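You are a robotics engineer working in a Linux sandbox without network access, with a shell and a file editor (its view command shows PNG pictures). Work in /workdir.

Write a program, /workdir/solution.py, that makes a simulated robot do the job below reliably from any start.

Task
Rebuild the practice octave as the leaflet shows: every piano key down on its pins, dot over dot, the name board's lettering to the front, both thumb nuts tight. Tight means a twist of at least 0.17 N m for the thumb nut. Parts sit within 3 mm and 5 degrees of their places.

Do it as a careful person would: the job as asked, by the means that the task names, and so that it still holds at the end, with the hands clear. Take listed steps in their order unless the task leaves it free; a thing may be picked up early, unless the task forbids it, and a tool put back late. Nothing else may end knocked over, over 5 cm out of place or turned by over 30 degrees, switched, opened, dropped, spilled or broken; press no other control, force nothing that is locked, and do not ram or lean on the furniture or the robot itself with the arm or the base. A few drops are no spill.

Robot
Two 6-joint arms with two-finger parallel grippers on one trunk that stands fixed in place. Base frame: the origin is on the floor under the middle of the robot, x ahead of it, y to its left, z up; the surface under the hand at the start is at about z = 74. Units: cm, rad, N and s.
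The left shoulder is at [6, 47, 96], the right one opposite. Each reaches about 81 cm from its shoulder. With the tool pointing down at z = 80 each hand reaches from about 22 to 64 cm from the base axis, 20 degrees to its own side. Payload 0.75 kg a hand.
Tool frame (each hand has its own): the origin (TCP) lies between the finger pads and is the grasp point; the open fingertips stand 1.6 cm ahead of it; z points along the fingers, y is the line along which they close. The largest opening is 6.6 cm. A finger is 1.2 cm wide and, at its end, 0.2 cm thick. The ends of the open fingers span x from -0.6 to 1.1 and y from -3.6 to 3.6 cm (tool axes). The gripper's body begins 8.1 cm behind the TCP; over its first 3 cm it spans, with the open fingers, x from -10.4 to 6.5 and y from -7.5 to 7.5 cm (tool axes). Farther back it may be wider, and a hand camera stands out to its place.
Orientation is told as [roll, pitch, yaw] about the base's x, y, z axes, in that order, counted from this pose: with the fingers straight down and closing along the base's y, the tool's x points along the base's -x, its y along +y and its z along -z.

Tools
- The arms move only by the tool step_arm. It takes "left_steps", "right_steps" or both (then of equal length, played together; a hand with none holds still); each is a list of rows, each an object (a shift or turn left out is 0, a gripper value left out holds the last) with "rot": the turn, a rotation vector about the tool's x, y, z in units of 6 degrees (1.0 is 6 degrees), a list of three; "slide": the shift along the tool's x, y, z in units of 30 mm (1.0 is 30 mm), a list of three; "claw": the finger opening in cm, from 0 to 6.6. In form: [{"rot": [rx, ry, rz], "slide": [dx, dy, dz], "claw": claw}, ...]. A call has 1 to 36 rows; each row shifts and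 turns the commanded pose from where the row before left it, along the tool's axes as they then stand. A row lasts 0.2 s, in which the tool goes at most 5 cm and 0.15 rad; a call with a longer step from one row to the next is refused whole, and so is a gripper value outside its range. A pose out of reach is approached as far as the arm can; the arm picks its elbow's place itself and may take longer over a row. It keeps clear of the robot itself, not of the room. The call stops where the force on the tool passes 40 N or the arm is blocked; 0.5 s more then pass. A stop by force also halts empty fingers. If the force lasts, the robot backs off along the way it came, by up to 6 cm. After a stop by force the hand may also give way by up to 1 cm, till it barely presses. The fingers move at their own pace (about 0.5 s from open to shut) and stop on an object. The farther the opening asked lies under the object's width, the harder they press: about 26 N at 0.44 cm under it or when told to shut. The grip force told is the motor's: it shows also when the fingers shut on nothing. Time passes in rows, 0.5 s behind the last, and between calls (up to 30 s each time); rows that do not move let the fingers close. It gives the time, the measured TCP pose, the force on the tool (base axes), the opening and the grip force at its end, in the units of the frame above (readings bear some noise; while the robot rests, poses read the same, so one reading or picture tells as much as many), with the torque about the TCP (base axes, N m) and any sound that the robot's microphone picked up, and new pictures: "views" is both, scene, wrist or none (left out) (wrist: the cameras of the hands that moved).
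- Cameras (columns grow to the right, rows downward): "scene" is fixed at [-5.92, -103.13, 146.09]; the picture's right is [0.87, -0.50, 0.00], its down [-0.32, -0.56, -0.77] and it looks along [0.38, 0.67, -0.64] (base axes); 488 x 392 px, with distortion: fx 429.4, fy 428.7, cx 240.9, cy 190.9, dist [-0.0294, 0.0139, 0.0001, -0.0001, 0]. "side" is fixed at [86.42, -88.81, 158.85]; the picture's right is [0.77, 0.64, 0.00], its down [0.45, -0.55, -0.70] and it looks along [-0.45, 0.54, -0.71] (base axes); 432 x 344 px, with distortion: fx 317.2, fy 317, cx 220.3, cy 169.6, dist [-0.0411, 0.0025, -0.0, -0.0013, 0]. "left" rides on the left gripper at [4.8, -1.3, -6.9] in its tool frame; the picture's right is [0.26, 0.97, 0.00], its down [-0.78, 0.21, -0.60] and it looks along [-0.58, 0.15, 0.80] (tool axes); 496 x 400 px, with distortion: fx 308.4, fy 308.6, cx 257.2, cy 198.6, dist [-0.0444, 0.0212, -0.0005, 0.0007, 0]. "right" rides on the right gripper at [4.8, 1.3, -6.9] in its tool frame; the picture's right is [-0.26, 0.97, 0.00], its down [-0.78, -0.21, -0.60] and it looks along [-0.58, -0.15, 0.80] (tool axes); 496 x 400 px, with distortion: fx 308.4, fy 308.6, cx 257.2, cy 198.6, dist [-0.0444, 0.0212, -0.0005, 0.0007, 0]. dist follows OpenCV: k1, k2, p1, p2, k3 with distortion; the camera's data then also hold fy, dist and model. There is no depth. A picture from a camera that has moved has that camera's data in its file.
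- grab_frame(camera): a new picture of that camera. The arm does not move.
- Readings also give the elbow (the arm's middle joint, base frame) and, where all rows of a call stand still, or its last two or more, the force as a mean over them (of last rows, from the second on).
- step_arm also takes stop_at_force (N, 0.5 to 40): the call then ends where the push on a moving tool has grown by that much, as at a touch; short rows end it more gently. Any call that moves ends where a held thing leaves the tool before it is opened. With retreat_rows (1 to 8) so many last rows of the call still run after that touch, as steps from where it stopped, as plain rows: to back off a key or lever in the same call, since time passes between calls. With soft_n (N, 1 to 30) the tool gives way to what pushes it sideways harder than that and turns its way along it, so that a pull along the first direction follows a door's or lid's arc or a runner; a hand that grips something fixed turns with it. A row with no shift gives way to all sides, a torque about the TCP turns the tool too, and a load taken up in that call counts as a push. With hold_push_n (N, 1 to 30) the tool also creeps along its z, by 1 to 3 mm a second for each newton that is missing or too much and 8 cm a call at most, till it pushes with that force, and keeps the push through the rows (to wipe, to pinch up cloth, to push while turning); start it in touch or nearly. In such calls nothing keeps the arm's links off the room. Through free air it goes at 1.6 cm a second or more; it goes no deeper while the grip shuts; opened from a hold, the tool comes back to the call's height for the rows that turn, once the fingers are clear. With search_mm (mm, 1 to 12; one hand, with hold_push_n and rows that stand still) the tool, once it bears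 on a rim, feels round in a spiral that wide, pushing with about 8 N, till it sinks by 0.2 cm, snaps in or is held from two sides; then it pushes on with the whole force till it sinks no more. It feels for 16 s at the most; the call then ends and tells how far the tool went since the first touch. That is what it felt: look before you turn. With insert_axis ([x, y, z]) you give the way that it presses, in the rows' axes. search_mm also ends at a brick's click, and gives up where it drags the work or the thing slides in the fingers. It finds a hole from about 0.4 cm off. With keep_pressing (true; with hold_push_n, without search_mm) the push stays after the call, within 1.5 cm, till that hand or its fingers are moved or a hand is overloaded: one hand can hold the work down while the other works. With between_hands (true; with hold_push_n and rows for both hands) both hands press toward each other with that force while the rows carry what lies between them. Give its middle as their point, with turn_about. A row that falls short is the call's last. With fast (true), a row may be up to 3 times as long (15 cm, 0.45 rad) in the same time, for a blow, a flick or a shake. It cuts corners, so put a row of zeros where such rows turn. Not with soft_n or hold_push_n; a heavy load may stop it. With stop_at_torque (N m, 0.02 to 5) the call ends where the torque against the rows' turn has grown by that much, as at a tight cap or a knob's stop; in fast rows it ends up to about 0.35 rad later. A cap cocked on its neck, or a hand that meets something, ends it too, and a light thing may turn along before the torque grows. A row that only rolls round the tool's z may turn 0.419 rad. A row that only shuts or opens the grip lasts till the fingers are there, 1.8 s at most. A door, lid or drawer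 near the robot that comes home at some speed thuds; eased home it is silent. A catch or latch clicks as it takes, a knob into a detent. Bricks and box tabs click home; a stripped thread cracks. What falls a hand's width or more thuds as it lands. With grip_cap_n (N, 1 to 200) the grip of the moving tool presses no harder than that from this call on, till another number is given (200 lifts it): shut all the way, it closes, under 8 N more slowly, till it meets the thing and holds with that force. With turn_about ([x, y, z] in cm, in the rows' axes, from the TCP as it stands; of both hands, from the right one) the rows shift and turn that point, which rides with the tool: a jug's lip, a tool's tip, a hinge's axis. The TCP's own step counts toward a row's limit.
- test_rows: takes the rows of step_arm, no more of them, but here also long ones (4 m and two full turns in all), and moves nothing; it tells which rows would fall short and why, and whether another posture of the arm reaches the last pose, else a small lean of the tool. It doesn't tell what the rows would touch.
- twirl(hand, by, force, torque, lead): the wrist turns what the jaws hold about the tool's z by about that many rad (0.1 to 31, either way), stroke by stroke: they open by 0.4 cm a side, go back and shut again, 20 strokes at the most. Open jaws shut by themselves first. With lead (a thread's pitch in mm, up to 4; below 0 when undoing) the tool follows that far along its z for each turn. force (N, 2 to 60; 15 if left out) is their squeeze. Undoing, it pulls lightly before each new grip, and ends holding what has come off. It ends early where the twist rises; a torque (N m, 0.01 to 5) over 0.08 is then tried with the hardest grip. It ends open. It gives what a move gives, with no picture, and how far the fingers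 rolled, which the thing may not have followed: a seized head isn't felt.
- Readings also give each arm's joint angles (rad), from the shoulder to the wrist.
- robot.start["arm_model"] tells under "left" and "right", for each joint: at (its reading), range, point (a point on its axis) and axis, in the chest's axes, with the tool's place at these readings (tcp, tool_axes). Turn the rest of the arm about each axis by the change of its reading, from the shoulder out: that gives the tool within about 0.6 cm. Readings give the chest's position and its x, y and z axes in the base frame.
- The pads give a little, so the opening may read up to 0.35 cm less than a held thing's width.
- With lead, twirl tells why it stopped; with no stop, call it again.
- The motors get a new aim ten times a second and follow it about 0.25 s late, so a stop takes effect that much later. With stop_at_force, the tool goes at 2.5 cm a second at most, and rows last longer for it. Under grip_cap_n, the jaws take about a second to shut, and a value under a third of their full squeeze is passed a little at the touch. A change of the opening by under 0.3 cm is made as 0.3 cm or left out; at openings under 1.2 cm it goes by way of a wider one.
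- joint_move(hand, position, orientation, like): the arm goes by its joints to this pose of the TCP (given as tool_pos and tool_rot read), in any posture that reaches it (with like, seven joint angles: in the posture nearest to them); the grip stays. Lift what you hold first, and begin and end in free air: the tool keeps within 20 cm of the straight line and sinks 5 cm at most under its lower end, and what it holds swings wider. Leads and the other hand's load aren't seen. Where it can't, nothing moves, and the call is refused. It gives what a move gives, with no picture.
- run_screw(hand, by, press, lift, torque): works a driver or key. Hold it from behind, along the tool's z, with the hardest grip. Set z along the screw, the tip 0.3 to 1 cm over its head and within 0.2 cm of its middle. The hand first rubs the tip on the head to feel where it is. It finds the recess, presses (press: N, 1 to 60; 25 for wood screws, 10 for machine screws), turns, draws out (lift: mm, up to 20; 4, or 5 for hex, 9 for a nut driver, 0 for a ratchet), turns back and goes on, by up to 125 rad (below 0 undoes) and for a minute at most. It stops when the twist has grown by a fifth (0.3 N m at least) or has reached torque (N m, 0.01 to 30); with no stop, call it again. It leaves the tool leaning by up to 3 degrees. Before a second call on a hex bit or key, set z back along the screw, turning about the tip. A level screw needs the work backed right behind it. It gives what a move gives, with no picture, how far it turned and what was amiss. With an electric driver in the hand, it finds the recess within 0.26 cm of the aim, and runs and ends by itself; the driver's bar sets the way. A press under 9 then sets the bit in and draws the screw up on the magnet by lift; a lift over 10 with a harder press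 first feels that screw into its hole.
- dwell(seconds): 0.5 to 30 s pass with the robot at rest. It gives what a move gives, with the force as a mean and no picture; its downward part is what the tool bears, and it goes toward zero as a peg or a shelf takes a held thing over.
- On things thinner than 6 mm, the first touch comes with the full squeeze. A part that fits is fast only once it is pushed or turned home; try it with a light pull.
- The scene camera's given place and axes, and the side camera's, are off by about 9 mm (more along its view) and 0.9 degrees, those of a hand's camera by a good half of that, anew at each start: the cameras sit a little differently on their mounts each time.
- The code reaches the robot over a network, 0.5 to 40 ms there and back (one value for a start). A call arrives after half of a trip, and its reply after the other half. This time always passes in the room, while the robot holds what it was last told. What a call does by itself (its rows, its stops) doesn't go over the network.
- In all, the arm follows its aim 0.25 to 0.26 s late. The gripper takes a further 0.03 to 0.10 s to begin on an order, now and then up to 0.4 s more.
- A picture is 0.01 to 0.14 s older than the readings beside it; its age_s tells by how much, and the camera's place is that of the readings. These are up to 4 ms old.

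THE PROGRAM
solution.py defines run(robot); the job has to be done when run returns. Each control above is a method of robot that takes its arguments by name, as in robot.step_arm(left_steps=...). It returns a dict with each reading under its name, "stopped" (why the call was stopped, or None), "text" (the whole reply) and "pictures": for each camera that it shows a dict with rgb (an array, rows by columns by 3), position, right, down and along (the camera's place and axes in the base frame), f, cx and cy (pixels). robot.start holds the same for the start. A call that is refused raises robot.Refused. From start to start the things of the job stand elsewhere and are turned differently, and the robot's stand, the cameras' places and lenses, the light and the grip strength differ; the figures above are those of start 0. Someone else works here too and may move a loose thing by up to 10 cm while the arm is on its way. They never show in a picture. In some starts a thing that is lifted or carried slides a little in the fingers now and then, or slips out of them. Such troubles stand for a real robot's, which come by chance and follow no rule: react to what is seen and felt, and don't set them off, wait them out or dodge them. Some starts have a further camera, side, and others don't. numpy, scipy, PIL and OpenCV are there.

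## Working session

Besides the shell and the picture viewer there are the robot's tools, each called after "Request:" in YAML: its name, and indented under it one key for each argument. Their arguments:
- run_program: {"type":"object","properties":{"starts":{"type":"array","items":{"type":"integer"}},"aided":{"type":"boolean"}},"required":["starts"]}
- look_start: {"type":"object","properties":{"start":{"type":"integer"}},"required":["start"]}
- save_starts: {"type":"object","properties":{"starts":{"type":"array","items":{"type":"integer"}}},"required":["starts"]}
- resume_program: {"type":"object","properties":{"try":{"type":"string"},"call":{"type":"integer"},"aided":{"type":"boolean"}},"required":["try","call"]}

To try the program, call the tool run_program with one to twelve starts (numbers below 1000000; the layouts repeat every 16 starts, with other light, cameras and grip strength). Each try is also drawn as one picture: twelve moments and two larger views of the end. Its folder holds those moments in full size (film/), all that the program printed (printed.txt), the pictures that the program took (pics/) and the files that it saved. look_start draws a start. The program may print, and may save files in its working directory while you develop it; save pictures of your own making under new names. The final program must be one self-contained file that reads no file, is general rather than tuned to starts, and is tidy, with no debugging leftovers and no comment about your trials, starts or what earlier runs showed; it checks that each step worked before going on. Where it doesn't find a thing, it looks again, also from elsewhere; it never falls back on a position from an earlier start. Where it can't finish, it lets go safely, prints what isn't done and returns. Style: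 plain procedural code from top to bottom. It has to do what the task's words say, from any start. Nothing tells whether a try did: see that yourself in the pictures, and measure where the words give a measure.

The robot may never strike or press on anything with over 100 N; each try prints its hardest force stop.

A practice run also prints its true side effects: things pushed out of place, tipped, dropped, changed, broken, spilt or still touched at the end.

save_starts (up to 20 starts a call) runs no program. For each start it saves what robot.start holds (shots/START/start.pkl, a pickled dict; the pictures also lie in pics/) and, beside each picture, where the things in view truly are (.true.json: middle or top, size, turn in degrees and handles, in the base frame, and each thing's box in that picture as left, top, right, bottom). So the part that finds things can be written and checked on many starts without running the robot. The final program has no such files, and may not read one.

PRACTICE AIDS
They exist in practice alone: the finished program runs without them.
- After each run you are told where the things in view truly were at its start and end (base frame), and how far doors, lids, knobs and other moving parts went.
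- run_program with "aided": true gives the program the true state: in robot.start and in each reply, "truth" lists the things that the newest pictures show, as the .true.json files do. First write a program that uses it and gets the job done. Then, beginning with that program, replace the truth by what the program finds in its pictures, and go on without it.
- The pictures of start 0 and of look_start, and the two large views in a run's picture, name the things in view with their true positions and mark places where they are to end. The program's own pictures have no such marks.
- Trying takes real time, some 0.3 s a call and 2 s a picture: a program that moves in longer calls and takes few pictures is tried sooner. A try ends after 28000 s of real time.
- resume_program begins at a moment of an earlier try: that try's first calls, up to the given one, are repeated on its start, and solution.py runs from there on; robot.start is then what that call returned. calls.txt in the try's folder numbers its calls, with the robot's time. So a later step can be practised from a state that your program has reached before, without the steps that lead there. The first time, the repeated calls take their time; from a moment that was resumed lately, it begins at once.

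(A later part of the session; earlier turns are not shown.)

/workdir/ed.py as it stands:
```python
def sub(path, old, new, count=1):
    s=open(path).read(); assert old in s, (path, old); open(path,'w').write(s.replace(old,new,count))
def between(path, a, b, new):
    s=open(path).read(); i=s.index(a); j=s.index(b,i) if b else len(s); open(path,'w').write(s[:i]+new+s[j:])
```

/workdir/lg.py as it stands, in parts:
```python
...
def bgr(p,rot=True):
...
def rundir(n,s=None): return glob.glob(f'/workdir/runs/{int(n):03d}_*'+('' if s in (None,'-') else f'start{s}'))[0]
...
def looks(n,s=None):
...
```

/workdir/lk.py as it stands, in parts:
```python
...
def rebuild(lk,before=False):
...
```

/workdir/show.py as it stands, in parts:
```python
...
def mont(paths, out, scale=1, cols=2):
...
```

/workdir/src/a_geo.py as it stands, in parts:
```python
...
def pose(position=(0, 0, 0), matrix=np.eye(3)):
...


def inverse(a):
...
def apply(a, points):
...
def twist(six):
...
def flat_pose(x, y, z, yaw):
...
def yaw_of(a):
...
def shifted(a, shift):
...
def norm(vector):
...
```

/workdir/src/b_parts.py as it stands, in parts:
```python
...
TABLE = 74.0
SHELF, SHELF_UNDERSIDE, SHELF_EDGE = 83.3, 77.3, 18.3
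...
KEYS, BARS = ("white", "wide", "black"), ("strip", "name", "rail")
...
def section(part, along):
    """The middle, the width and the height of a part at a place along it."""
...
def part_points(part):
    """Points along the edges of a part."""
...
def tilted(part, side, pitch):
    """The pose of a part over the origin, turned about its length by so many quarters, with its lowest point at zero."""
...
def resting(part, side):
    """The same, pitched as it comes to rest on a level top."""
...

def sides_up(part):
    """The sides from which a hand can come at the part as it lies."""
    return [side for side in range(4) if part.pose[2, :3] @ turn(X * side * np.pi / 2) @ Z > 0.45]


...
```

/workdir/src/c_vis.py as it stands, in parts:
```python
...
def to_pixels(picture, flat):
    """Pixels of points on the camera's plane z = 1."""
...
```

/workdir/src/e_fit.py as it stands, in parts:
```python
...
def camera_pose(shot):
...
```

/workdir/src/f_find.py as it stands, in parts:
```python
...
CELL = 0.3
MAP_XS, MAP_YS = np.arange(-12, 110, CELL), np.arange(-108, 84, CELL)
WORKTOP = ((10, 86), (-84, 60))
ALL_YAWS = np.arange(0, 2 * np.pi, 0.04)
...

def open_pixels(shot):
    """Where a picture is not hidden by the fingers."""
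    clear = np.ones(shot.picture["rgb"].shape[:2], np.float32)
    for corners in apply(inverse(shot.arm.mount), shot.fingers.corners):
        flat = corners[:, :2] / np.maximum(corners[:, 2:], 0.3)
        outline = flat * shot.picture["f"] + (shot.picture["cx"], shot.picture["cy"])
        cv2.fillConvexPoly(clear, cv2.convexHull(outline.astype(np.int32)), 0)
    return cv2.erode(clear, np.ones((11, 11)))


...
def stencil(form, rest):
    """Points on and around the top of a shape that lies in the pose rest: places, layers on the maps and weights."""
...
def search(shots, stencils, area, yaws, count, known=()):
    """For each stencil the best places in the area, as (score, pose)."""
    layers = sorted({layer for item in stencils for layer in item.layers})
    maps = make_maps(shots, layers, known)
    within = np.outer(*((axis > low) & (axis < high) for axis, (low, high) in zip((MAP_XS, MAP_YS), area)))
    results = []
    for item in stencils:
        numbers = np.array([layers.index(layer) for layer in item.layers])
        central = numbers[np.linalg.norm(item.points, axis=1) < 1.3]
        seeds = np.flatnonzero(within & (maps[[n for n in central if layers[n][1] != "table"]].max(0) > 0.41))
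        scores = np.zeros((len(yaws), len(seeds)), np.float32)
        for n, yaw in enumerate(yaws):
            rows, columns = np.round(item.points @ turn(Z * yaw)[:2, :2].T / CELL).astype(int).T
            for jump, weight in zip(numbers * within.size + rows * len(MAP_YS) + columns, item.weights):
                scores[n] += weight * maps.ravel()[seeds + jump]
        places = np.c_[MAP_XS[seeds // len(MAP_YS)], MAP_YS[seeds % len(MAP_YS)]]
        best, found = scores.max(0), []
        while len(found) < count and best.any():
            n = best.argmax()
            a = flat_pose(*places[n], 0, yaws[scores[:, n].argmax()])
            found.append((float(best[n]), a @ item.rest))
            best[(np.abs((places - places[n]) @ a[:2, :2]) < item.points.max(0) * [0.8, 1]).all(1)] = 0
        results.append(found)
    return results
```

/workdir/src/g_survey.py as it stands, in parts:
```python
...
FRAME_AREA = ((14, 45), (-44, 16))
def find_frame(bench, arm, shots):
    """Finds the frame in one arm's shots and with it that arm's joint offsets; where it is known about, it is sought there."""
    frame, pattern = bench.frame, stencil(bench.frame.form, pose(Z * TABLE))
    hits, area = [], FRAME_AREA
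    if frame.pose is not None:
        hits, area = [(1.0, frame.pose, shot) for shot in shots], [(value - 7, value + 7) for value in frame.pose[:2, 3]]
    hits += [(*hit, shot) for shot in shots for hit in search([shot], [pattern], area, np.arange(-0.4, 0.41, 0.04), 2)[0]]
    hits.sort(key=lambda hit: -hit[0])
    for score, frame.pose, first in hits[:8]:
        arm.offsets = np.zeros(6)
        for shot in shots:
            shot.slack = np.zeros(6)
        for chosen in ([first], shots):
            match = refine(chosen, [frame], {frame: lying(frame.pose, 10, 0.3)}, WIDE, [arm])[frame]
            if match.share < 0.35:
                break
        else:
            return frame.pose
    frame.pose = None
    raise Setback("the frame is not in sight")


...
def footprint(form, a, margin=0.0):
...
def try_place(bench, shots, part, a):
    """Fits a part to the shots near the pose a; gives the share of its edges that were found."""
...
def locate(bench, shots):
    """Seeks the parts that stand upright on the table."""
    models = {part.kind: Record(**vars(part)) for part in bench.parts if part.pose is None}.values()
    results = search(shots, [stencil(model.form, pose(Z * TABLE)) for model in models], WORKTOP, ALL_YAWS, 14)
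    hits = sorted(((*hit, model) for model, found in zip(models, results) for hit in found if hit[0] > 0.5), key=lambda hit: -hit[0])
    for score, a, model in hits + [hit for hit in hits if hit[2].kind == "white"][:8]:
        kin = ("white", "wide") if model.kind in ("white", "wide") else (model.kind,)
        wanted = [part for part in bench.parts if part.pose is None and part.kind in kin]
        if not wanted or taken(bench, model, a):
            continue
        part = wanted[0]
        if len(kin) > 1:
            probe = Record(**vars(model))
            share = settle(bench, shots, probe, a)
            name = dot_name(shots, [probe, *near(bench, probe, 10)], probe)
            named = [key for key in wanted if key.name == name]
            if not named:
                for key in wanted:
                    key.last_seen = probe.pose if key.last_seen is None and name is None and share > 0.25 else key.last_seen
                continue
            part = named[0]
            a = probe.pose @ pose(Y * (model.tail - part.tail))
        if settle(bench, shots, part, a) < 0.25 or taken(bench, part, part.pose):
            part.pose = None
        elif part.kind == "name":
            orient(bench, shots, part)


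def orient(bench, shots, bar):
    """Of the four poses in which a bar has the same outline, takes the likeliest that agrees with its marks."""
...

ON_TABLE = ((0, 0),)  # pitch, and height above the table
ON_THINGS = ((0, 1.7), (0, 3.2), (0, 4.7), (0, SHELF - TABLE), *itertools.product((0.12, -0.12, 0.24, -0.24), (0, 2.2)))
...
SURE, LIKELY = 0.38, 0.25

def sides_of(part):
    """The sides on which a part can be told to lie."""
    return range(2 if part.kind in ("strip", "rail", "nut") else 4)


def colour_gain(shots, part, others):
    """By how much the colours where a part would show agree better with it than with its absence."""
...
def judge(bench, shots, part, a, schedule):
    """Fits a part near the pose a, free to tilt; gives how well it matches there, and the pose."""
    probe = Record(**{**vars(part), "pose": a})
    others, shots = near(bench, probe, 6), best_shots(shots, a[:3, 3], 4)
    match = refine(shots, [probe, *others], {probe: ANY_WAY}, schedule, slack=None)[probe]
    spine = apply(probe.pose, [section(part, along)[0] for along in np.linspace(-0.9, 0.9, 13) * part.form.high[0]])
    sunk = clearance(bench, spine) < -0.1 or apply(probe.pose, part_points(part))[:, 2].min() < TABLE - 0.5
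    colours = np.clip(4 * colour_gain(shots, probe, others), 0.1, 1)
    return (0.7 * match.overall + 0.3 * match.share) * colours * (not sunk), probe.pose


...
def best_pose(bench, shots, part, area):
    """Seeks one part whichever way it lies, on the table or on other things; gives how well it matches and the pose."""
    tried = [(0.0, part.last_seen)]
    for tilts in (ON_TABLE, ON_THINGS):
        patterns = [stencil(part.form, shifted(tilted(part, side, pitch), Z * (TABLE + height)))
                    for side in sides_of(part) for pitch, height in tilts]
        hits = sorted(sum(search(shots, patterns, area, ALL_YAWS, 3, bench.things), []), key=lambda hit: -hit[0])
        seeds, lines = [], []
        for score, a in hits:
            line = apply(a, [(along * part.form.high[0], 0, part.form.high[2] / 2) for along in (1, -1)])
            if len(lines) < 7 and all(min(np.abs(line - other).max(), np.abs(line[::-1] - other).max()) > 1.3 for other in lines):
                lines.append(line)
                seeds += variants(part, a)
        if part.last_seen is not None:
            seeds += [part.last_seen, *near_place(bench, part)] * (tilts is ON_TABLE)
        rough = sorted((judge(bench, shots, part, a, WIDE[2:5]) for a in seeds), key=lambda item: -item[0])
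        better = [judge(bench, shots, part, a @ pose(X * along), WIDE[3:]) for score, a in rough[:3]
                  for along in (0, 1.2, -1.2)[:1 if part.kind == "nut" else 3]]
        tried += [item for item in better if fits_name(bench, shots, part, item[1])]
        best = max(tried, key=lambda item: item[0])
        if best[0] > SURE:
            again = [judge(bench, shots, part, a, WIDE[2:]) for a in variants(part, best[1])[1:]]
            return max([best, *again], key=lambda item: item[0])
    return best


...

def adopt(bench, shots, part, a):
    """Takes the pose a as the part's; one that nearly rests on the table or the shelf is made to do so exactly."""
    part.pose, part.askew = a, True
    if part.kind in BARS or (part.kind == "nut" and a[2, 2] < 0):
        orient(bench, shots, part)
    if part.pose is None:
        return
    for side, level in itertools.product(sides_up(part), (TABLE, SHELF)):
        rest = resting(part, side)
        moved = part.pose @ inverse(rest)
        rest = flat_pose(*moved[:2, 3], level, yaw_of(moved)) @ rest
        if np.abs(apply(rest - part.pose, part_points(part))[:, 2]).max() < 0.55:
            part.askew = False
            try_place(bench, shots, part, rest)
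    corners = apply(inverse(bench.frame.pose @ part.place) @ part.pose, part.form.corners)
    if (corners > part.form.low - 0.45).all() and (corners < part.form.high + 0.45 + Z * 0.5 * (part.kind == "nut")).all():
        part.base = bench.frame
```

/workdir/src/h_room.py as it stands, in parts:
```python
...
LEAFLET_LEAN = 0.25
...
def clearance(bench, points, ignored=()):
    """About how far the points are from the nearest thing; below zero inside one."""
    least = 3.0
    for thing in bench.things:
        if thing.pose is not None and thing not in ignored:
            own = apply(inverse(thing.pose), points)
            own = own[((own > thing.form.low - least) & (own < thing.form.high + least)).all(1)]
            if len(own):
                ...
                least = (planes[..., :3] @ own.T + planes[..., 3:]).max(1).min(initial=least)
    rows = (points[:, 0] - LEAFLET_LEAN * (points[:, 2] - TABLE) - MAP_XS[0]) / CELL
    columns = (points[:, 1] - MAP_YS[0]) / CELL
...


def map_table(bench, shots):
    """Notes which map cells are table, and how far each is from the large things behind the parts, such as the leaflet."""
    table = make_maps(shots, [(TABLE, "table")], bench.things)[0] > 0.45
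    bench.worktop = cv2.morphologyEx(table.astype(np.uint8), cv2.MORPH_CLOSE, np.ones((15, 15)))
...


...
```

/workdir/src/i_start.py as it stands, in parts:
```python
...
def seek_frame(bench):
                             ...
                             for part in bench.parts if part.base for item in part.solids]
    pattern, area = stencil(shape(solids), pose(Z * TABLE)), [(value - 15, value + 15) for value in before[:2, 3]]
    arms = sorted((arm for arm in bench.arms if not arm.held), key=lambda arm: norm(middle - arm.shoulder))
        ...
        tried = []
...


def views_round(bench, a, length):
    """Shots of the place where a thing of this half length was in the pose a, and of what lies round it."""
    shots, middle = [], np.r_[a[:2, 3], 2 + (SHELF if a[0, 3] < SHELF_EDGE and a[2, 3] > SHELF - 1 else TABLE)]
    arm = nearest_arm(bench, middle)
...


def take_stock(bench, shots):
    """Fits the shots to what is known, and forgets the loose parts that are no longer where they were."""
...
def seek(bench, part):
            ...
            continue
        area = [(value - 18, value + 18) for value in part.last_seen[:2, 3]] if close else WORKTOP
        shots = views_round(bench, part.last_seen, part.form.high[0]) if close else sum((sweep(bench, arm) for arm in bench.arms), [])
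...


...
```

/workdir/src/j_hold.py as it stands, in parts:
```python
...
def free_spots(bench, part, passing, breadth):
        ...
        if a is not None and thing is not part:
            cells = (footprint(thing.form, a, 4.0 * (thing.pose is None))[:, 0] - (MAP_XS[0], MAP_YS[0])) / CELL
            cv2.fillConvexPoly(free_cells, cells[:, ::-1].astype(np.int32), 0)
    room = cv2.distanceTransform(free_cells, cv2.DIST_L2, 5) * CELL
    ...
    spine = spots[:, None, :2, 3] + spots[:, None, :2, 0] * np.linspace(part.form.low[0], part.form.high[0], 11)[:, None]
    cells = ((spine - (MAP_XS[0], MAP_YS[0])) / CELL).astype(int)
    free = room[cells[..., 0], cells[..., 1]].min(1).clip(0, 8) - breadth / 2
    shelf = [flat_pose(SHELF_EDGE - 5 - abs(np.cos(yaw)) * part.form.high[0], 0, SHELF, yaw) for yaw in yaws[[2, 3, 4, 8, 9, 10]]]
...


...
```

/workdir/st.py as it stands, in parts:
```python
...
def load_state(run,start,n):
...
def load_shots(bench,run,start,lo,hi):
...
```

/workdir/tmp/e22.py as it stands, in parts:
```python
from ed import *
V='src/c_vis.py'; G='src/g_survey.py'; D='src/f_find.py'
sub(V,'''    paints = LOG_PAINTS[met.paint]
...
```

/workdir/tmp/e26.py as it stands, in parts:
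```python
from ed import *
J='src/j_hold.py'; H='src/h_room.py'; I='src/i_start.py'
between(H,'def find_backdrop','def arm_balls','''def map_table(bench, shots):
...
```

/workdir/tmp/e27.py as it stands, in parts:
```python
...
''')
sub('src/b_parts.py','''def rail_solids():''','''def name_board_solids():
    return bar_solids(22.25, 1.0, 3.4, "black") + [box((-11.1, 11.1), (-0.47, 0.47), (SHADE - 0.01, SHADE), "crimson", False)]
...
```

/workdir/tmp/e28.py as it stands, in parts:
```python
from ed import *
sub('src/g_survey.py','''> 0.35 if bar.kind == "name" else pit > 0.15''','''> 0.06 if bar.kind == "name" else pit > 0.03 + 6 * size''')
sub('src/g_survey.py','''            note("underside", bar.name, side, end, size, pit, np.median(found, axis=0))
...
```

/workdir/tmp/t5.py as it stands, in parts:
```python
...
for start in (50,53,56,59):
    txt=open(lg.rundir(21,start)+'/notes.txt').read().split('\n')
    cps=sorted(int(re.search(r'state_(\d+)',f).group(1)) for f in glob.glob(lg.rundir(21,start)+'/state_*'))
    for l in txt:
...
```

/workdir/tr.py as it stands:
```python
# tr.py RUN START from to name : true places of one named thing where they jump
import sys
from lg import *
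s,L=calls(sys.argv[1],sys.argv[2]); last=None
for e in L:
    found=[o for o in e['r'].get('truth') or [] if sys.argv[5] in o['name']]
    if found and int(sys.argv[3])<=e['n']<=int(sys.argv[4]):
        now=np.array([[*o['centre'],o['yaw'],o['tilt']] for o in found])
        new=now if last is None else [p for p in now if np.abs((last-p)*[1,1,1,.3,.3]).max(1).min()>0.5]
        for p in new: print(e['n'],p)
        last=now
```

```bash
cd /workdir && cat mock.py
```

```text
# mock.py LAYOUT SEED "events" [file] : my own rough stand-in for the robot (kinematic; only falls are simulated), to catch slips in the code. Output in runs/900_start<SEED>
# events: dict(fitted=N parts already on the frame, drop={grasp no: calls later}, slide={grasp no: (calls later, along, pitch)}, put={part no: pose}, fall={part no: pose})
import sys, os, runpy, mujoco
from dev import *
from lg import calls
layout, seed = int(sys.argv[1]), int(sys.argv[2]); EV = eval(sys.argv[3]) if len(sys.argv) > 3 else {}
rng = np.random.default_rng(seed)
def render(bodies, pic, up):
    H, W = 400, 496; f = pic['f']
    u, v = (np.arange(W) - pic['cx']) / f, (np.arange(H) - pic['cy']) / pic['fy']
    depth = np.full((H, W), 999., np.float32); img = np.zeros((H, W, 3), np.float32) + (150, 160, 130)
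    for form, a in bodies:
        C = apply(a, form.corners); P = form.planes @ inverse(a)
        for c, p, paint in zip(C, P, form.paint):
            if c[:, 2].max() < 0.1: continue
            if c[:, 2].min() < 0.1: i0, i1, j0, j1 = 0, H, 0, W
            else:
                o = c[:, :2] / c[:, 2:]; j0, j1 = np.searchsorted(u, (o[:, 0].min(), o[:, 0].max())); i0, i1 = np.searchsorted(v, (o[:, 1].min(), o[:, 1].max()))
            if i0 >= i1 or j0 >= j1: continue
            p = np.unique(p, axis=0).astype(np.float32)
            s = p[:, 0, None, None] * u[None, None, j0:j1].astype(np.float32) + p[:, 1, None, None] * v[None, i0:i1, None].astype(np.float32) + p[:, 2, None, None]
            d = -p[:, 3, None, None] / np.where(np.abs(s) < 1e-9, 1e-9, s)
            e = np.where(s < 0, d, -np.inf); en = e.max(0)
            hit = (en > 0) & (en < np.where(s >= 0, d, np.inf).min(0)) & (en < depth[i0:i1, j0:j1])
            if not hit.any(): continue
            L = LOG_PAINTS[paint]; col = np.exp(L - (0.29 * (1 - np.clip(p[:, :3] @ up, 0, 1)) * (L.mean() - 3.3))[:, None]) - 15
            depth[i0:i1, j0:j1][hit] = en[hit]; img[i0:i1, j0:j1][hit] = col[e[:, hit].argmax(0)]
    return np.clip(cv2.GaussianBlur(img, (0, 0), 0.8) + rng.normal(0, 2, img.shape), 0, 255).astype(np.uint8)
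def fall(part, others, velocity=np.zeros(6)):
    assets, k = [], [0]
    def geoms(t, a):
        out = ''
        for s in t.solids:
            if np.ptp(s.points[:, 2]) < 0.1: continue
            pts = s.points.copy()
            if t.kind != 'fixed': pts[:, 2] = np.where(np.abs(pts[:, 2] - SHADE) < 1e-6, 0, pts[:, 2])
            k[0] += 1; assets.append(f'<mesh name="m{k[0]}" vertex="{" ".join(map(str, (apply(a, pts) / 100).ravel()))}"/>'); out += f'<geom type="mesh" mesh="m{k[0]}" density="600" friction=".5 .003 .0001"/>'
        return out
    world = ''.join(geoms(t, t.pose) for t in others if norm(t.pose[:2, 3] - part.pose[:2, 3]) < 50 or t.kind == 'fixed')
    q = Rotation.from_matrix(part.pose[:3, :3]).as_quat()[[3, 0, 1, 2]]
    body = f'<body pos="{" ".join(map(str, part.pose[:3, 3] / 100))}" quat="{" ".join(map(str, q))}"><freejoint/>{geoms(part, np.eye(4))}</body>'
    m = mujoco.MjModel.from_xml_string(f'<mujoco><option timestep=".0005"/><default><geom solref=".003 1"/></default><asset>{"".join(assets)}</asset><worldbody><geom type="plane" size="3 3 1" pos="0 0 .74" friction=".5 .003 .0001"/>{world}{body}</worldbody></mujoco>')
    d = mujoco.MjData(m); d.qvel[:] = velocity
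    mujoco.mj_step(m, d, 4000)
    part.pose = pose(d.qpos[:3] * 100, Rotation.from_quat(d.qpos[3:][[1, 2, 3, 0]]).as_matrix())
def inside(t, pts):
    own = apply(inverse(t.pose), pts); P = t.form.planes
    return (P[..., :3] @ own.T + P[..., 3:]).max(1).min(0)
class Mock:
    class Refused(Exception): pass
    def __init__(s):
        s.start = calls(18, 33)[0]; s.t = 0; s.n = 0; s.grasps = 0; s.due = None
        home, poses = pickle.load(open('/workdir/tmp/layouts.pkl', 'rb'))[layout]
        s.parts = make_parts(); s.frame = make_part('frame', 'fixed', frame_solids()); s.frame.pose = shifted(home, EV.get('shift', (0, 0, 0))); s.platform = make_platform()
        for n, (p, o) in enumerate(zip(s.parts, poses)):
            p.pose = o; p.h = None
            if p.kind == 'name': p.form = shape(p.solids + [box((x, x + .15), (.5, .515), (1.6, 2.3), 'brass') for x in np.arange(-4, 4, .45)])
            if n < EV.get('fitted', 0): p.pose, p.base = s.frame.pose @ p.place, s.frame
        s.things = [s.frame, s.platform, *s.parts]
        for n, a in EV.get('put', {}).items(): s.parts[n].pose = a
        s.scenery = [(shape([box((0, 90), (-95, 70), (70, 74), 'table'), box((80, 81), (-35, 5), (74, 104), 'white')]), np.eye(4))]
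        s.arms = {}
        for side in ('left', 'right'):
            a = make_arm(s.start, side); r = s.start[side + '_tool_rot']; a.read = hand_pose(s.start[side + '_tool_pos'], r[2], r[1], r[0]); a.q = joints_for(a, a.read)[0]
            a.aim = tool_poses(a, a.q - sag(a.q[None]))[0]; a.off = rng.normal(0, 1, 6) * OFFSET_SPREAD * .8; a.opening = 6.6; a.force = np.zeros(3); a.moment = np.zeros(3); a.pic = s.start['pictures'][side]
            a.told = inverse(a.read) @ campose(a.pic); a.mount = a.told @ twist(rng.normal(0, 1, 6) * np.repeat([.25, .006], 3)); a.pose = tool_poses(a, a.q[None] + a.off)[0]; s.arms[side] = a
        s.warned = set()
    def say(s, *a): print(f'   <mock {s.n}>', *a, flush=True)
    def truth(s): return [dict(name=p.name, pose=p.pose) for p in s.parts]
    def reply(s, stopped=None, shoot=()):
        r = {'stopped': stopped, 'text': stopped or 'time_s', 'time_s': s.t, 'pictures': {}, 'truth': s.truth()}
        for side, a in s.arms.items():
            read = tool_poses(a, a.q[None])[0]
            r.update({side + '_tool_pos': read[:3, 3].round(2), side + '_tool_rot': Rotation.from_matrix(read[:3, :3] @ DOWN).as_euler('xyz').round(3), side + '_grip_width': a.opening, side + '_contact_force': a.force, side + '_moment': a.moment})
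            if side in shoot:
                told, cam = read @ a.told, a.pose @ a.mount; pic = dict(a.pic, position=told[:3, 3], right=told[:3, 0], down=told[:3, 1], along=told[:3, 2], dist=np.zeros(5))
                bodies = [(t.form, t.pose) for t in s.things if in_view(t.form, inverse(cam) @ t.pose)] + s.scenery + [(shape(finger_solids(b.opening)), b.pose) for b in s.arms.values()]
                pic['rgb'] = render([(f, inverse(cam) @ b) for f, b in bodies], pic, cam[2, :3]); r['pictures'][side] = pic
        return r
    def seat(s, p):
        for q in s.parts:
            if q.kind == p.kind and (q.name == p.name):
                for yaw in (0, np.pi)[:1 + (p.kind in ('strip', 'rail', 'name'))]:
                    place = q.place @ flat_pose(0, 0, 0, yaw); e = gap(s.frame.pose @ place, p.pose)
                    if norm(e[:2]) < .3 and e[2] < p.entry - .4 and (p.kind == 'nut' and abs(p.pose[2, 2]) > .99 or norm(e[3:]) < .06): return place
    def release(s, a, velocity=np.zeros(6)):
        p, a.held = a.held, None
        if p is s.frame or any(b.held is p for b in s.arms.values()): return
        place = s.seat(p)
        if place is not None:
            p.base, p.at = s.frame, place; p.h = (THREAD_START if p.h is None else p.h) if p.kind == 'nut' else None
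            p.pose = s.frame.pose @ shifted(place, Z * (p.h or 0))
        else:
            before = p.pose; p.base = p.h = None; fall(p, [t for t in s.things if t is not p], velocity); e = gap(before, p.pose)
            if norm(e[:3]) > .5 or norm(e[3:]) > .1: s.say(p.name, 'fell', e, 'up', p.pose[2, :3])
    def claw(s, a, w):
        if a.held and w > a.opening + .1: s.release(a)
        if a.held: return
        if w < a.opening:
            ys = np.arange(-a.opening / 2, a.opening / 2, .02); pts = apply(a.pose, np.array([(x, y, z) for x, z in ((.3, 1.45), (0, 1.45), (.6, 1.45), (.3, 1.0)) for y in ys]))
            for t in [*s.parts, s.frame]:
                hit = (inside(t, pts) < 0).reshape(4, -1).any(0)
                if hit.any() and np.ptp(ys[hit]) > w:
                    grip = inverse(a.pose) @ t.pose
                    if t is not s.frame and not (t.kind == 'nut' and t.base):
                        normal = max((sg * grip[:3, k] for k in range(3) for sg in (1, -1)), key=lambda n: n[1])
                        if t.kind == 'nut' and abs(grip[1, 2]) < .7: normal = Y - grip[:3, 2] * grip[1, 2]; normal /= norm(normal)
                        grip = pose(Z * 1.3, turn(np.cross(normal, Y))) @ pose(-Z * 1.3 - Y * ys[hit].mean()) @ grip; t.pose = a.pose @ grip
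                        hit = (inside(t, pts) < 0).reshape(4, -1).any(0)
                    a.held, a.grip, a.opening = t, grip, np.ptp(ys[hit]) - .07; s.grasps += t is not s.frame
                    if s.grasps in EV.get('drop', {}): s.due = (s.n + EV['drop'][s.grasps], a, None)
                    if s.grasps in EV.get('slide', {}): s.due = (s.n + EV['slide'][s.grasps][0], a, EV['slide'][s.grasps][1:])
                    return
        a.opening = w
    def step_arm(s, left_steps=(), right_steps=(), views=None, stop_at_torque=None):
        s.n += 1; s.t += .7; side = 'left' if left_steps else 'right'; a = s.arms[side]; rows = left_steps or right_steps; stopped = None
        assert 0 < len(rows) <= 36
        for k, row in enumerate(rows):
            slide, rot = np.array(row.get('slide', (0, 0, 0))) * 3., np.array(row.get('rot', (0, 0, 0))) * np.radians(6)
            if norm(slide) > 5 or norm(rot) > .15 or not 0 <= row.get('claw', 1) <= 6.6: raise s.Refused('row too long')
            s.t += .2; a.aim = a.aim @ twist(np.r_[slide, rot]); q = joints_for(a, a.aim)[0]; q += sag(q[None])[0]
            if (q < JOINT_LOW - .1).any() or (q > JOINT_HIGH + .14).any(): s.say('joint limit', side, q)
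            band = FRICTION + .63 * np.abs(sag(q[None])[0]) * (np.arange(6) == 1); before = a.pose
            a.q = np.clip(a.q, q - band, q + band); a.pose = tool_poses(a, a.q[None] + a.off)[0]; p = a.held; a.moment = np.zeros(3)
            if p is s.frame:
                p.pose = shifted(p.pose, (a.pose - before)[:3, 3] * [1, 1, 0])
            elif p:
                p.pose = a.pose @ a.grip; place = s.seat(p) if p.kind == 'nut' else None
                if place is not None:
                    p.h = np.clip((THREAD_START if p.h is None else p.h) - untwist(inverse(before) @ a.pose)[5] * .1 / 2 / np.pi, 0, THREAD_START)
                    if p.h == 0:
                        a.moment = Z * .35
                        if stop_at_torque: stopped = 'torque'; a.aim = tool_poses(a, a.q[None])[0]; break
            if 'claw' in row: s.claw(a, row['claw'])
            if s.due and s.due[1] is a and a.held and s.n >= s.due[0] and k >= len(rows) // 2:
                if s.due[2] is None: s.say('DROP', a.held.name, a.held.pose[:3, 3]); s.release(a, np.r_[(a.pose - before)[:3, 3] / 20, rng.normal(0, EV.get('spin', 1), 3)]); a.opening = 0.
                else: s.say('SLIDE', a.held.name); a.grip = slid(a.grip, *s.due[2]); a.held.pose = a.pose @ a.grip
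                s.due = None
            pts = apply(a.pose, hand_points(a.opening)); load = a.held and a.held is not s.frame and apply(a.held.pose, part_points(a.held))
            for t in s.things:
                if t is not a.held and (s.n, t.name) not in s.warned and (t.kind == 'fixed' or norm(t.pose[:3, 3] - a.pose[:3, 3]) < 32):
                    d = inside(t, pts).min(); dl = inside(t, load).min() if a.held and a.held is not s.frame and s.seat(a.held) is None else 0
                    if d < -.05 and t.kind == 'rail' and not t.base and a.opening > 6: t.pose = shifted(t.pose, (a.pose - before)[:3, 3] * [1, 1, 0]); continue
                    if t.kind in KEYS and t.base and a.held and a.held.kind == 'strip' or t.kind in KEYS and t.base and s.parts[15].base and norm(a.pose[:3, 3] - s.parts[15].pose[:3, 3]) < 5: continue
                    if min(d, dl) < -.2: s.warned.add((s.n, t.name)); s.say('hit', t.name, round(d, 2), round(dl, 2))
            if pts[:, 2].min() < TABLE - .15: s.say('hit table', pts[:, 2].min())
        return s.reply(stopped, [side] if views else [])
robot = Mock()
for n, a in EV.get('fall', {}).items():
    p = robot.parts[n]; p.pose = a; p.base = None; fall(p, [t for t in robot.things if t is not p], np.r_[0, 0, 0, rng.normal(0, EV.get('spin', 1), 3)]); robot.say(p.name, 'lies at', p.pose[:3, 3], 'up', p.pose[2, :3])
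if __name__ == '__main__':
    out = f'/workdir/runs/900_start{seed}'; os.system(f'rm -rf {out}; mkdir -p {out}'); os.chdir(out); t = time.time()
    G = runpy.run_path(sys.argv[4] if len(sys.argv) > 4 else '/workdir/solution.py'); G = G['run'].__globals__
    if EV.get('fitted'):
        make = G['make_parts']; cal = G['calibrate']
        def calibrate(bench):
            on = [p for p in robot.parts if p.base]; things = robot.things; robot.things = [t for t in things if t not in on]
            shots = cal(bench); robot.things = things
            for p in bench.parts[:EV['fitted']]: p.base, p.done, p.pose = bench.frame, True, bench.frame.pose @ p.place
            return shots
        G['calibrate'] = calibrate
    G['run'](robot)
    print('mock: placed', sum(p.base is not None for p in robot.parts), 'nuts', [p.h for p in robot.parts[-2:]], 'calls', robot.n, 'real', round(time.time() - t))
```

```bash
cd /workdir && cat > tmp/e29.py <<'EOF'
from ed import *
sub('src/f_find.py','''def open_pixels(shot):''','''def cells_at(points):
    """Rows and columns on the maps."""
    cells = ((points[..., :2] - (MAP_XS[0], MAP_YS[0])) / CELL).astype(int)
    return cells[..., 0].clip(0, len(MAP_XS) - 1), cells[..., 1].clip(0, len(MAP_YS) - 1)


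def patch(xs, ys):
    """The map cells between these bounds."""
    return np.outer(*((axis > low) & (axis < high) for axis, (low, high) in ((MAP_XS, xs), (MAP_YS, ys))))


def patch_round(a, reach):
    return patch(*((value - reach, value + reach) for value in a[:2, 3]))


def open_pixels(shot):''')
sub('src/f_find.py','''    within = np.outer(*((axis > low) & (axis < high) for axis, (low, high) in zip((MAP_XS, MAP_YS), area)))
''','')
sub('src/f_find.py','np.flatnonzero(within &','np.flatnonzero(area &')
sub('src/f_find.py','numbers * within.size','numbers * area.size')
sub('src/f_find.py','''        best, found = scores.max(0), []''','''        best, found = scores.max(0), []''')
sub('src/g_survey.py','hits, area = [], FRAME_AREA','hits, area = [], patch(*FRAME_AREA)')
sub('src/g_survey.py','[(value - 7, value + 7) for value in frame.pose[:2, 3]]','patch_round(frame.pose, 7)')
sub('src/g_survey.py','for model in models], WORKTOP,','for model in models], patch(*WORKTOP),')
sub('src/i_start.py','[(value - 15, value + 15) for value in before[:2, 3]]','patch_round(before, 15)')
sub('src/i_start.py','[(value - 18, value + 18) for value in part.last_seen[:2, 3]] if close else WORKTOP','patch_round(part.last_seen, 18) if close else patch(*WORKTOP)')
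between('src/g_survey.py','ON_TABLE =','ANY_WAY','''ON_TABLE, ON_SHELF = ((0, TABLE),), ((0, SHELF),)  # pitch and level
ON_THINGS = (*itertools.product((0,), TABLE + np.array([1.7, 3.2, 4.7])), *itertools.product((0.12, -0.12, 0.24, -0.24), (TABLE, TABLE + 2.2)))
''')
sub('src/g_survey.py','''    colours = np.clip(4 * colour_gain(shots, probe, others), 0.1, 1)
    return (0.7 * match.overall + 0.3 * match.share) * colours * (not sunk), probe.pose''','''    borne = spine[6, 2] > SHELF if spine[6, 0] < SHELF_EDGE else bench.worktop[cells_at(spine[6])]
    colours = np.clip(4 * colour_gain(shots, probe, others), 0.1, 1)
    return (0.7 * match.overall + 0.3 * match.share) * colours * bool(borne and not sunk), probe.pose''')
between('src/g_survey.py','''    tried = [(0.0, part.last_seen)]''','''        seeds, lines = [], []''','''    tried, on_table = [(0.0, part.last_seen)], patch((SHELF_EDGE, np.inf), WORKTOP[1]) & (bench.worktop > 0)
    searches = [(ON_TABLE, on_table), (ON_THINGS, on_table)]
    if part.last_seen is not None and over_shelf(part.last_seen):
        searches.insert(0, (ON_SHELF, patch((0, SHELF_EDGE), WORKTOP[1])))
    for tilts, cells in searches:
        patterns = [stencil(part.form, shifted(tilted(part, side, pitch), Z * level)) for side in sides_of(part) for pitch, level in tilts]
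        hits = sorted(sum(search(shots, patterns, area & cells, ALL_YAWS, 3, bench.things), []), key=lambda hit: -hit[0])
''')
sub('src/g_survey.py','''        if best[0] > SURE:''','''        if best[0] > SURE and tilts is not ON_SHELF:''')
sub('src/g_survey.py','''def sides_of(part):''','''def over_shelf(a):
    return a[0, 3] < SHELF_EDGE + 3 and a[2, 3] > SHELF - 1


def sides_of(part):''')
between('src/g_survey.py','def adopt(','    corners = apply(inverse(bench.frame.pose @ part.place)','''def lay(bench, shots, part, a):
    """Takes the pose a as the part's; one that leans on nothing or is nearly level is made to rest on the table or the shelf."""
    part.pose, middle, tried = a, section(part, 0.0)[0], []
    alone = clearance(bench, apply(a, part_points(part)), [part, bench.platform]) > 0.9
    for side in sides_up(part, 0.3):
        rest = resting(part, side)
        rest = flat_pose(0, 0, SHELF if over_shelf(a) else TABLE, yaw_of(a @ inverse(rest))) @ rest
        rest = shifted(rest, apply(a - rest, middle) * [1, 1, 0])
        if alone or np.abs(apply(rest - a, part_points(part))[:, 2]).max() < 0.55:
            tried.append((try_place(bench, shots, part, rest), part.pose))
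    part.pose, part.askew = max(tried, key=lambda item: item[0], default=(0, a))[1], not tried


def adopt(bench, shots, part, a):
    """Takes in that the part was found in the pose a; if that is its place, it counts as put on the frame."""
    lay(bench, shots, part, a)
    if part.kind in BARS or (part.kind == "nut" and part.pose[2, 2] < -0.5):
        orient(bench, shots, part)
    if part.pose is None:
        return
''')
sub('src/b_parts.py','''def sides_up(part):''','''def sides_up(part, steepness=0.45):''')
sub('src/b_parts.py','''@ Z > 0.45]''','''@ Z > steepness]''')
sub('src/i_start.py','''2 + (SHELF if a[0, 3] < SHELF_EDGE and a[2, 3] > SHELF - 1 else TABLE)]''','''2 + (SHELF if over_shelf(a) else TABLE)]''')
between('src/h_room.py','''    rows = (points[:, 0] - LEAFLET_LEAN''','''

def map_table''','''    upright = points - LEAFLET_LEAN * (points[:, 2:] - TABLE) * X
    return min(least, bench.backdrop[cells_at(upright)].min() - 0.5)
''')
sub('src/j_hold.py','''    cells = ((spine - (MAP_XS[0], MAP_YS[0])) / CELL).astype(int)
    free = room[cells[..., 0], cells[..., 1]].min(1)''','''    free = room[cells_at(spine)].min(1)''')
sub('src/j_hold.py','''            cells = (footprint(thing.form, a, 4.0 * (thing.pose is None))[:, 0] - (MAP_XS[0], MAP_YS[0])) / CELL
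            cv2.fillConvexPoly(free_cells, cells[:, ::-1].astype(np.int32), 0)''','''            rows, columns = cells_at(footprint(thing.form, a, 4.0 * (thing.pose is None))[:, 0])
            cv2.fillConvexPoly(free_cells, np.c_[columns, rows].astype(np.int32), 0)''')
EOF
python - < tmp/e29.py; cat > tmp/t6.py <<'EOF'
from st import *
import dev, lg, re
for start in (50,53,56,59):
    txt=open(lg.rundir(21,start)+'/notes.txt').read().split('\n')
    cps=sorted(int(re.search(r'state_(\d+)',f).group(1)) for f in glob.glob(lg.rundir(21,start)+'/state_*'))
    for l in txt:
        m=re.match(r'\[(\d+) t=\d+\] sought (.*) True ([\d.]+) \[(.*)\]',l)
        if not m: continue
        n=int(m.group(1)); c=max(k for k in cps if k<n); b=load_state(21,start,c)
        if start==56 and 62<n<210: continue
        old=twist(np.array(m.group(4).split(),float))
        ps=[q for q in b.parts if q.name==m.group(2)]
        p=([q for q in ps if q.pose is None] or ps)[0]; p.holder=None
        for a in b.arms: a.held=None
        if p.pose is not None: p.last_seen=old
        S=load_shots(b,21,start,n-9,n); p.pose=None; take_stock(b,S); t=time.time()
        sc,a=best_pose(b,S,p,patch_round(p.last_seen,18)); adopt(b,S,p,a)
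        print(start,n,p.name,m.group(3),old[:3,3].round(1),'->',round(sc,2),None if p.pose is None else (p.pose[:3,3].round(1),p.pose[2,:3].round(2),p.askew),round(time.time()-t),flush=True)
EOF
python - < tmp/t6.py
```

```text
50 86 name board 0.41 [51.  39.2 74.5] -> 0.43 (array([50.9, 42.7, 74.5]), array([-0., -1.,  0.]), False) 5
50 125 name board 0.41 [ 35.7 -30.1  74.1] -> 0.41 (array([ 35.7, -30.1,  74. ]), array([-0.,  0.,  1.]), False) 6
50 149 front strip 0.56 [50.7 42.1 74.6] -> 0.56 (array([50.6, 42.2, 74.6]), array([-0., -1., -0.]), False) 3
50 188 front strip 0.57 [ 36. -72.  74.] -> 0.57 (array([ 35.9, -72. ,  76.2]), array([-0.,  0., -1.]), False) 3
53 61 name board 0.38 [39.2 40.9 74.3] -> 0.44 (array([39. , 40.9, 74.5]), array([0., 1., 0.]), False) 5
53 102 name board 0.56 [ 39.1 -62.9  73.9] -> 0.56 (array([ 39.1, -62.8,  74. ]), array([ 0., -0.,  1.]), False) 4
53 126 front strip 0.49 [38.9 42.6 74. ] -> 0.48 (array([38.8, 42.6, 74. ]), array([ 0., -0.,  1.]), False) 3
53 150 thumb nut 0.48 [ 54.4 -72.4  74.2] -> 0.49 (array([ 54.4, -72.3,  74. ]), array([-0.,  0.,  1.]), False) 2
56 61 name board 0.41 [17.6 38.7 84.2] -> 0.38 (array([36. , 42.6, 74.5]), array([-0.,  1.,  0.]), False) 4
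56 226 front strip 0.66 [48.2 44.7 74.5] -> 0.65 (array([47.6, 43.8, 74. ]), array([0., 0., 1.]), False) 3
56 244 front strip 0.55 [48.5 44.7 74.6] -> 0.51 (array([48.4, 47. , 74.6]), array([ 0., -1., -0.]), False) 3
56 283 front strip 0.46 [ 53.6 -56.9  73.9] -> 0.46 (array([ 53.6, -56.9,  76.2]), array([ 0., -0., -1.]), False) 3
56 305 thumb nut 0.62 [ 54.7 -71.8  74.1] -> 0.62 (array([ 54.6, -71.8,  74. ]), array([-0., -0.,  1.]), False) 2
56 327 cheek block 0.49 [ 32.9 -69.8  75.2] -> 0.49 (array([ 32.9, -69.8,  75.2]), array([ 0., -1.,  0.]), False) 7
56 380 black key 0.61 [54.1 35.7 74. ] -> 0.61 (array([54.2, 35.7, 74. ]), array([-0., -0.,  1.]), False) 8
59 60 name board 0.45 [36.1 39.3 74.4] -> 0.53 (array([36. , 39.4, 74.5]), array([-0.,  1.,  0.]), False) 5
59 100 name board 0.67 [ 38.9 -75.2  74. ] -> 0.67 (array([ 38.9, -75.1,  74. ]), array([-0., -0.,  1.]), False) 4
59 125 front strip 0.61 [42.1 37.  74.6] -> 0.61 (array([42. , 37. , 74.6]), array([ 0.,  1., -0.]), False) 3
59 165 front strip 0.56 [ 53.9 -72.1  73.9] -> 0.54 (array([ 53.9, -72. ,  76.2]), array([-0.,  0., -1.]), False) 3
59 188 thumb nut 0.66 [ 53.5 -56.6  74. ] -> 0.66 (array([ 53.5, -56.6,  74. ]), array([-0.,  0.,  1.]), False) 2
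59 213 cheek block 0.57 [55.6  5.8 73.9] -> 0.57 (array([55.8,  5.7, 74. ]), array([ 0., -0.,  1.]), False) 7
59 235 black key 0.64 [38.9 33.  74. ] -> 0.63 (array([38.9, 33. , 74. ]), array([-0.,  0.,  1.]), False) 8
59 308 rail 0.61 [ 38.9 -69.1  74. ] -> 0.61 (array([ 38.9, -69.1,  74. ]), array([-0.,  0.,  1.]), False) 3
59 366 front strip 0.5 [35.9 -0.1 74. ] -> 0.49 (array([35.9, -0. , 74. ]), array([0., 0., 1.]), False) 3
59 411 name board 0.54 [35.8 24.9 74.5] -> 0.58 (array([35.8, 24.9, 74.5]), array([ 0.,  1., -0.]), False) 4
59 451 name board 0.66 [ 41.7 -75.1  74. ] -> 0.65 (array([ 41.7, -75. ,  74. ]), array([ 0., -0.,  1.]), False) 4
```

```bash
cd /workdir && python tr.py 21 56 205 245 "front strip" | head; python lk.py 21 56 "[218,220,222,224,226,228,230,236]" 0.9 4 plain
```

```text
205 [ 54.7  15.3  75.1 -91.    0. ]
209 [ 54.8  15.3  75.1 -91.    2. ]
210 [ 54.7  15.3  79.5 -91.    2. ]
212 [49.1 36.4 88.7 52.  35. ]
213 [47.5 41.9 80.6  0.  45. ]
214 [47.6 42.  77.7  0.  45. ]
215 [47.7 43.8 75.  -5.  62. ]
232 [47.9 45.8 74.5  2.  90. ]
```

View /workdir/tmp/a.png

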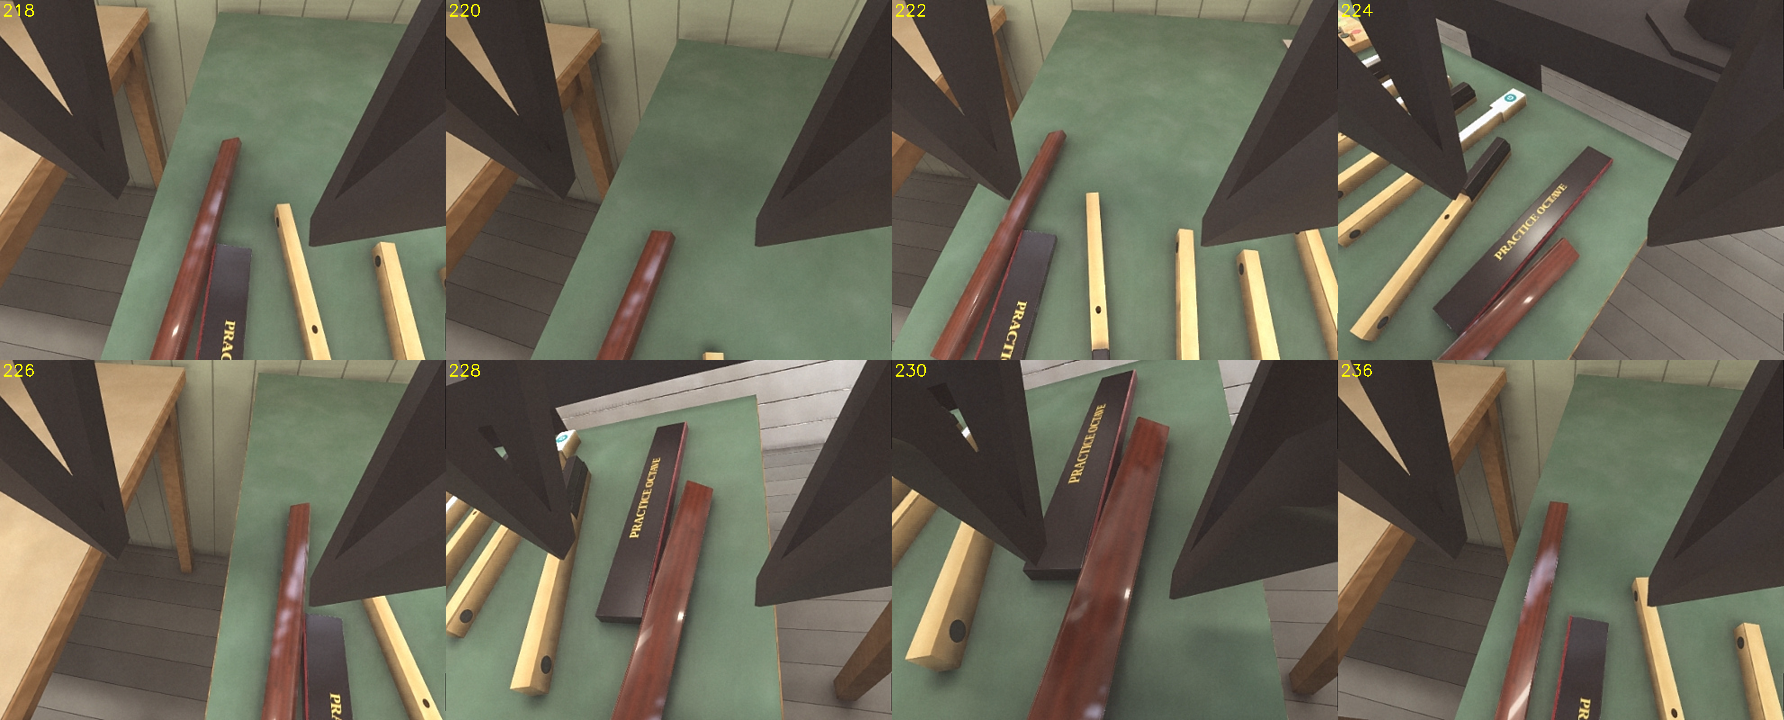

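```bash
cd /workdir && cat > tmp/e30.py <<'EOF'
from ed import *
sub('src/g_survey.py','''    alone = clearance(bench, apply(a, part_points(part)), [part, bench.platform]) > 0.9
''','''    alone = clearance(bench, apply(a, part_points(part)), [part, bench.platform]) > 0.9
    alone = alone and all(other.pose is not None for other in bench.parts)
''')
EOF
python - < tmp/e30.py; cat > tmp/t7.py <<'EOF'
from lk import *
import lg
ims=[]
for run,start,n in ((21,50,190),(21,53,128),(21,59,167),(21,59,170)):
    k=[k for k in lg.looks(run,start) if k['n']==n][0]; shot,things=rebuild(k,True)
    nut=min((t for t in things if t.kind=='nut' and t.pose is not None),key=lambda t:norm(t.pose[:3,3]-camera_pose(shot)[:3,3]))
    p=apply(inverse(camera_pose(shot))@nut.pose,(0,0,.7)); c,r=map(int,to_pixels(shot.picture,p[:2]/p[2]))
    ims.append(cv2.resize(bgr(shot.picture,False)[max(r-60,0):r+60,c-60:c+60],(480,480),interpolation=cv2.INTER_CUBIC))
mont(ims,'/workdir/tmp/a.png',1,4)
EOF
python - < tmp/t7.py; grep -h "sight thumb nut\|\] nut " runs/019_*/notes.txt | awk '{ if ($3=="sight") print "S",$7,$8,$9; }' | sort | head -30
```

```text
S 0.52 0.46 129.0
S 0.53 0.46 125.0
S 0.53 0.47 96.0
S 0.54 0.48 127.0
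S 0.54 0.48 127.0
S 0.54 0.48 129.0
S 0.55 0.49 128.0
S 0.55 0.51 101.0
S 0.56 0.54 98.0
S 0.57 0.49 104.0
S 0.57 0.54 99.0
S 0.58 0.54 99.0Traceback (most recent call last):
  File "<stdin>", line 8, in <module>
cv2.error: OpenCV(4.12.0) /io/opencv/modules/imgproc/src/resize.cpp:4208: error: (-215:Assertion failed) !ssize.empty() in function 'resize'
```

View /workdir/tmp/a.png

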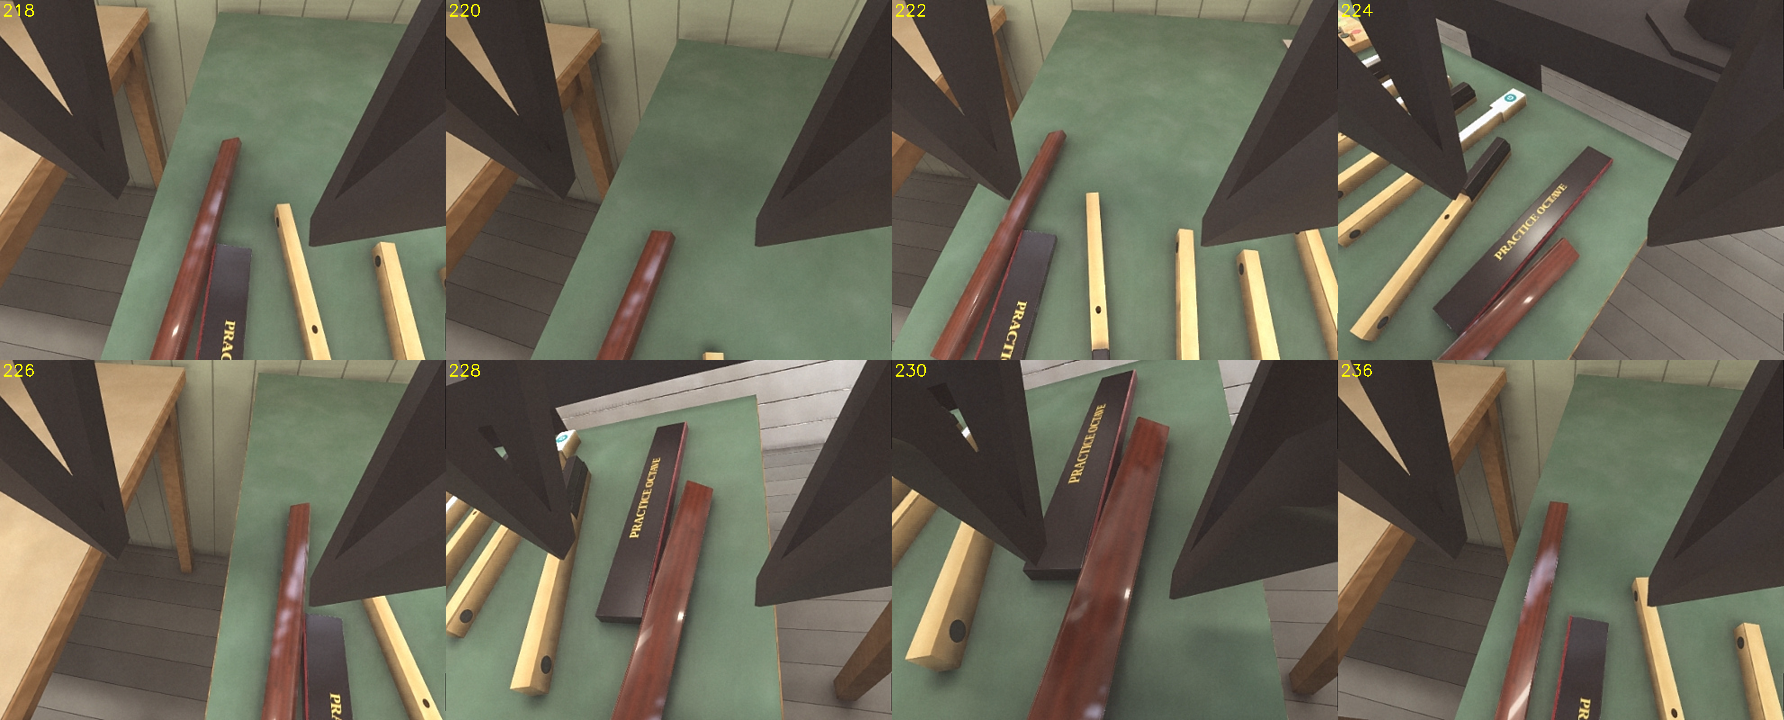

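```bash
cd /workdir && python lk.py 21 50 "[190]" 1.6 1 plain
```

```text
(no output)
```

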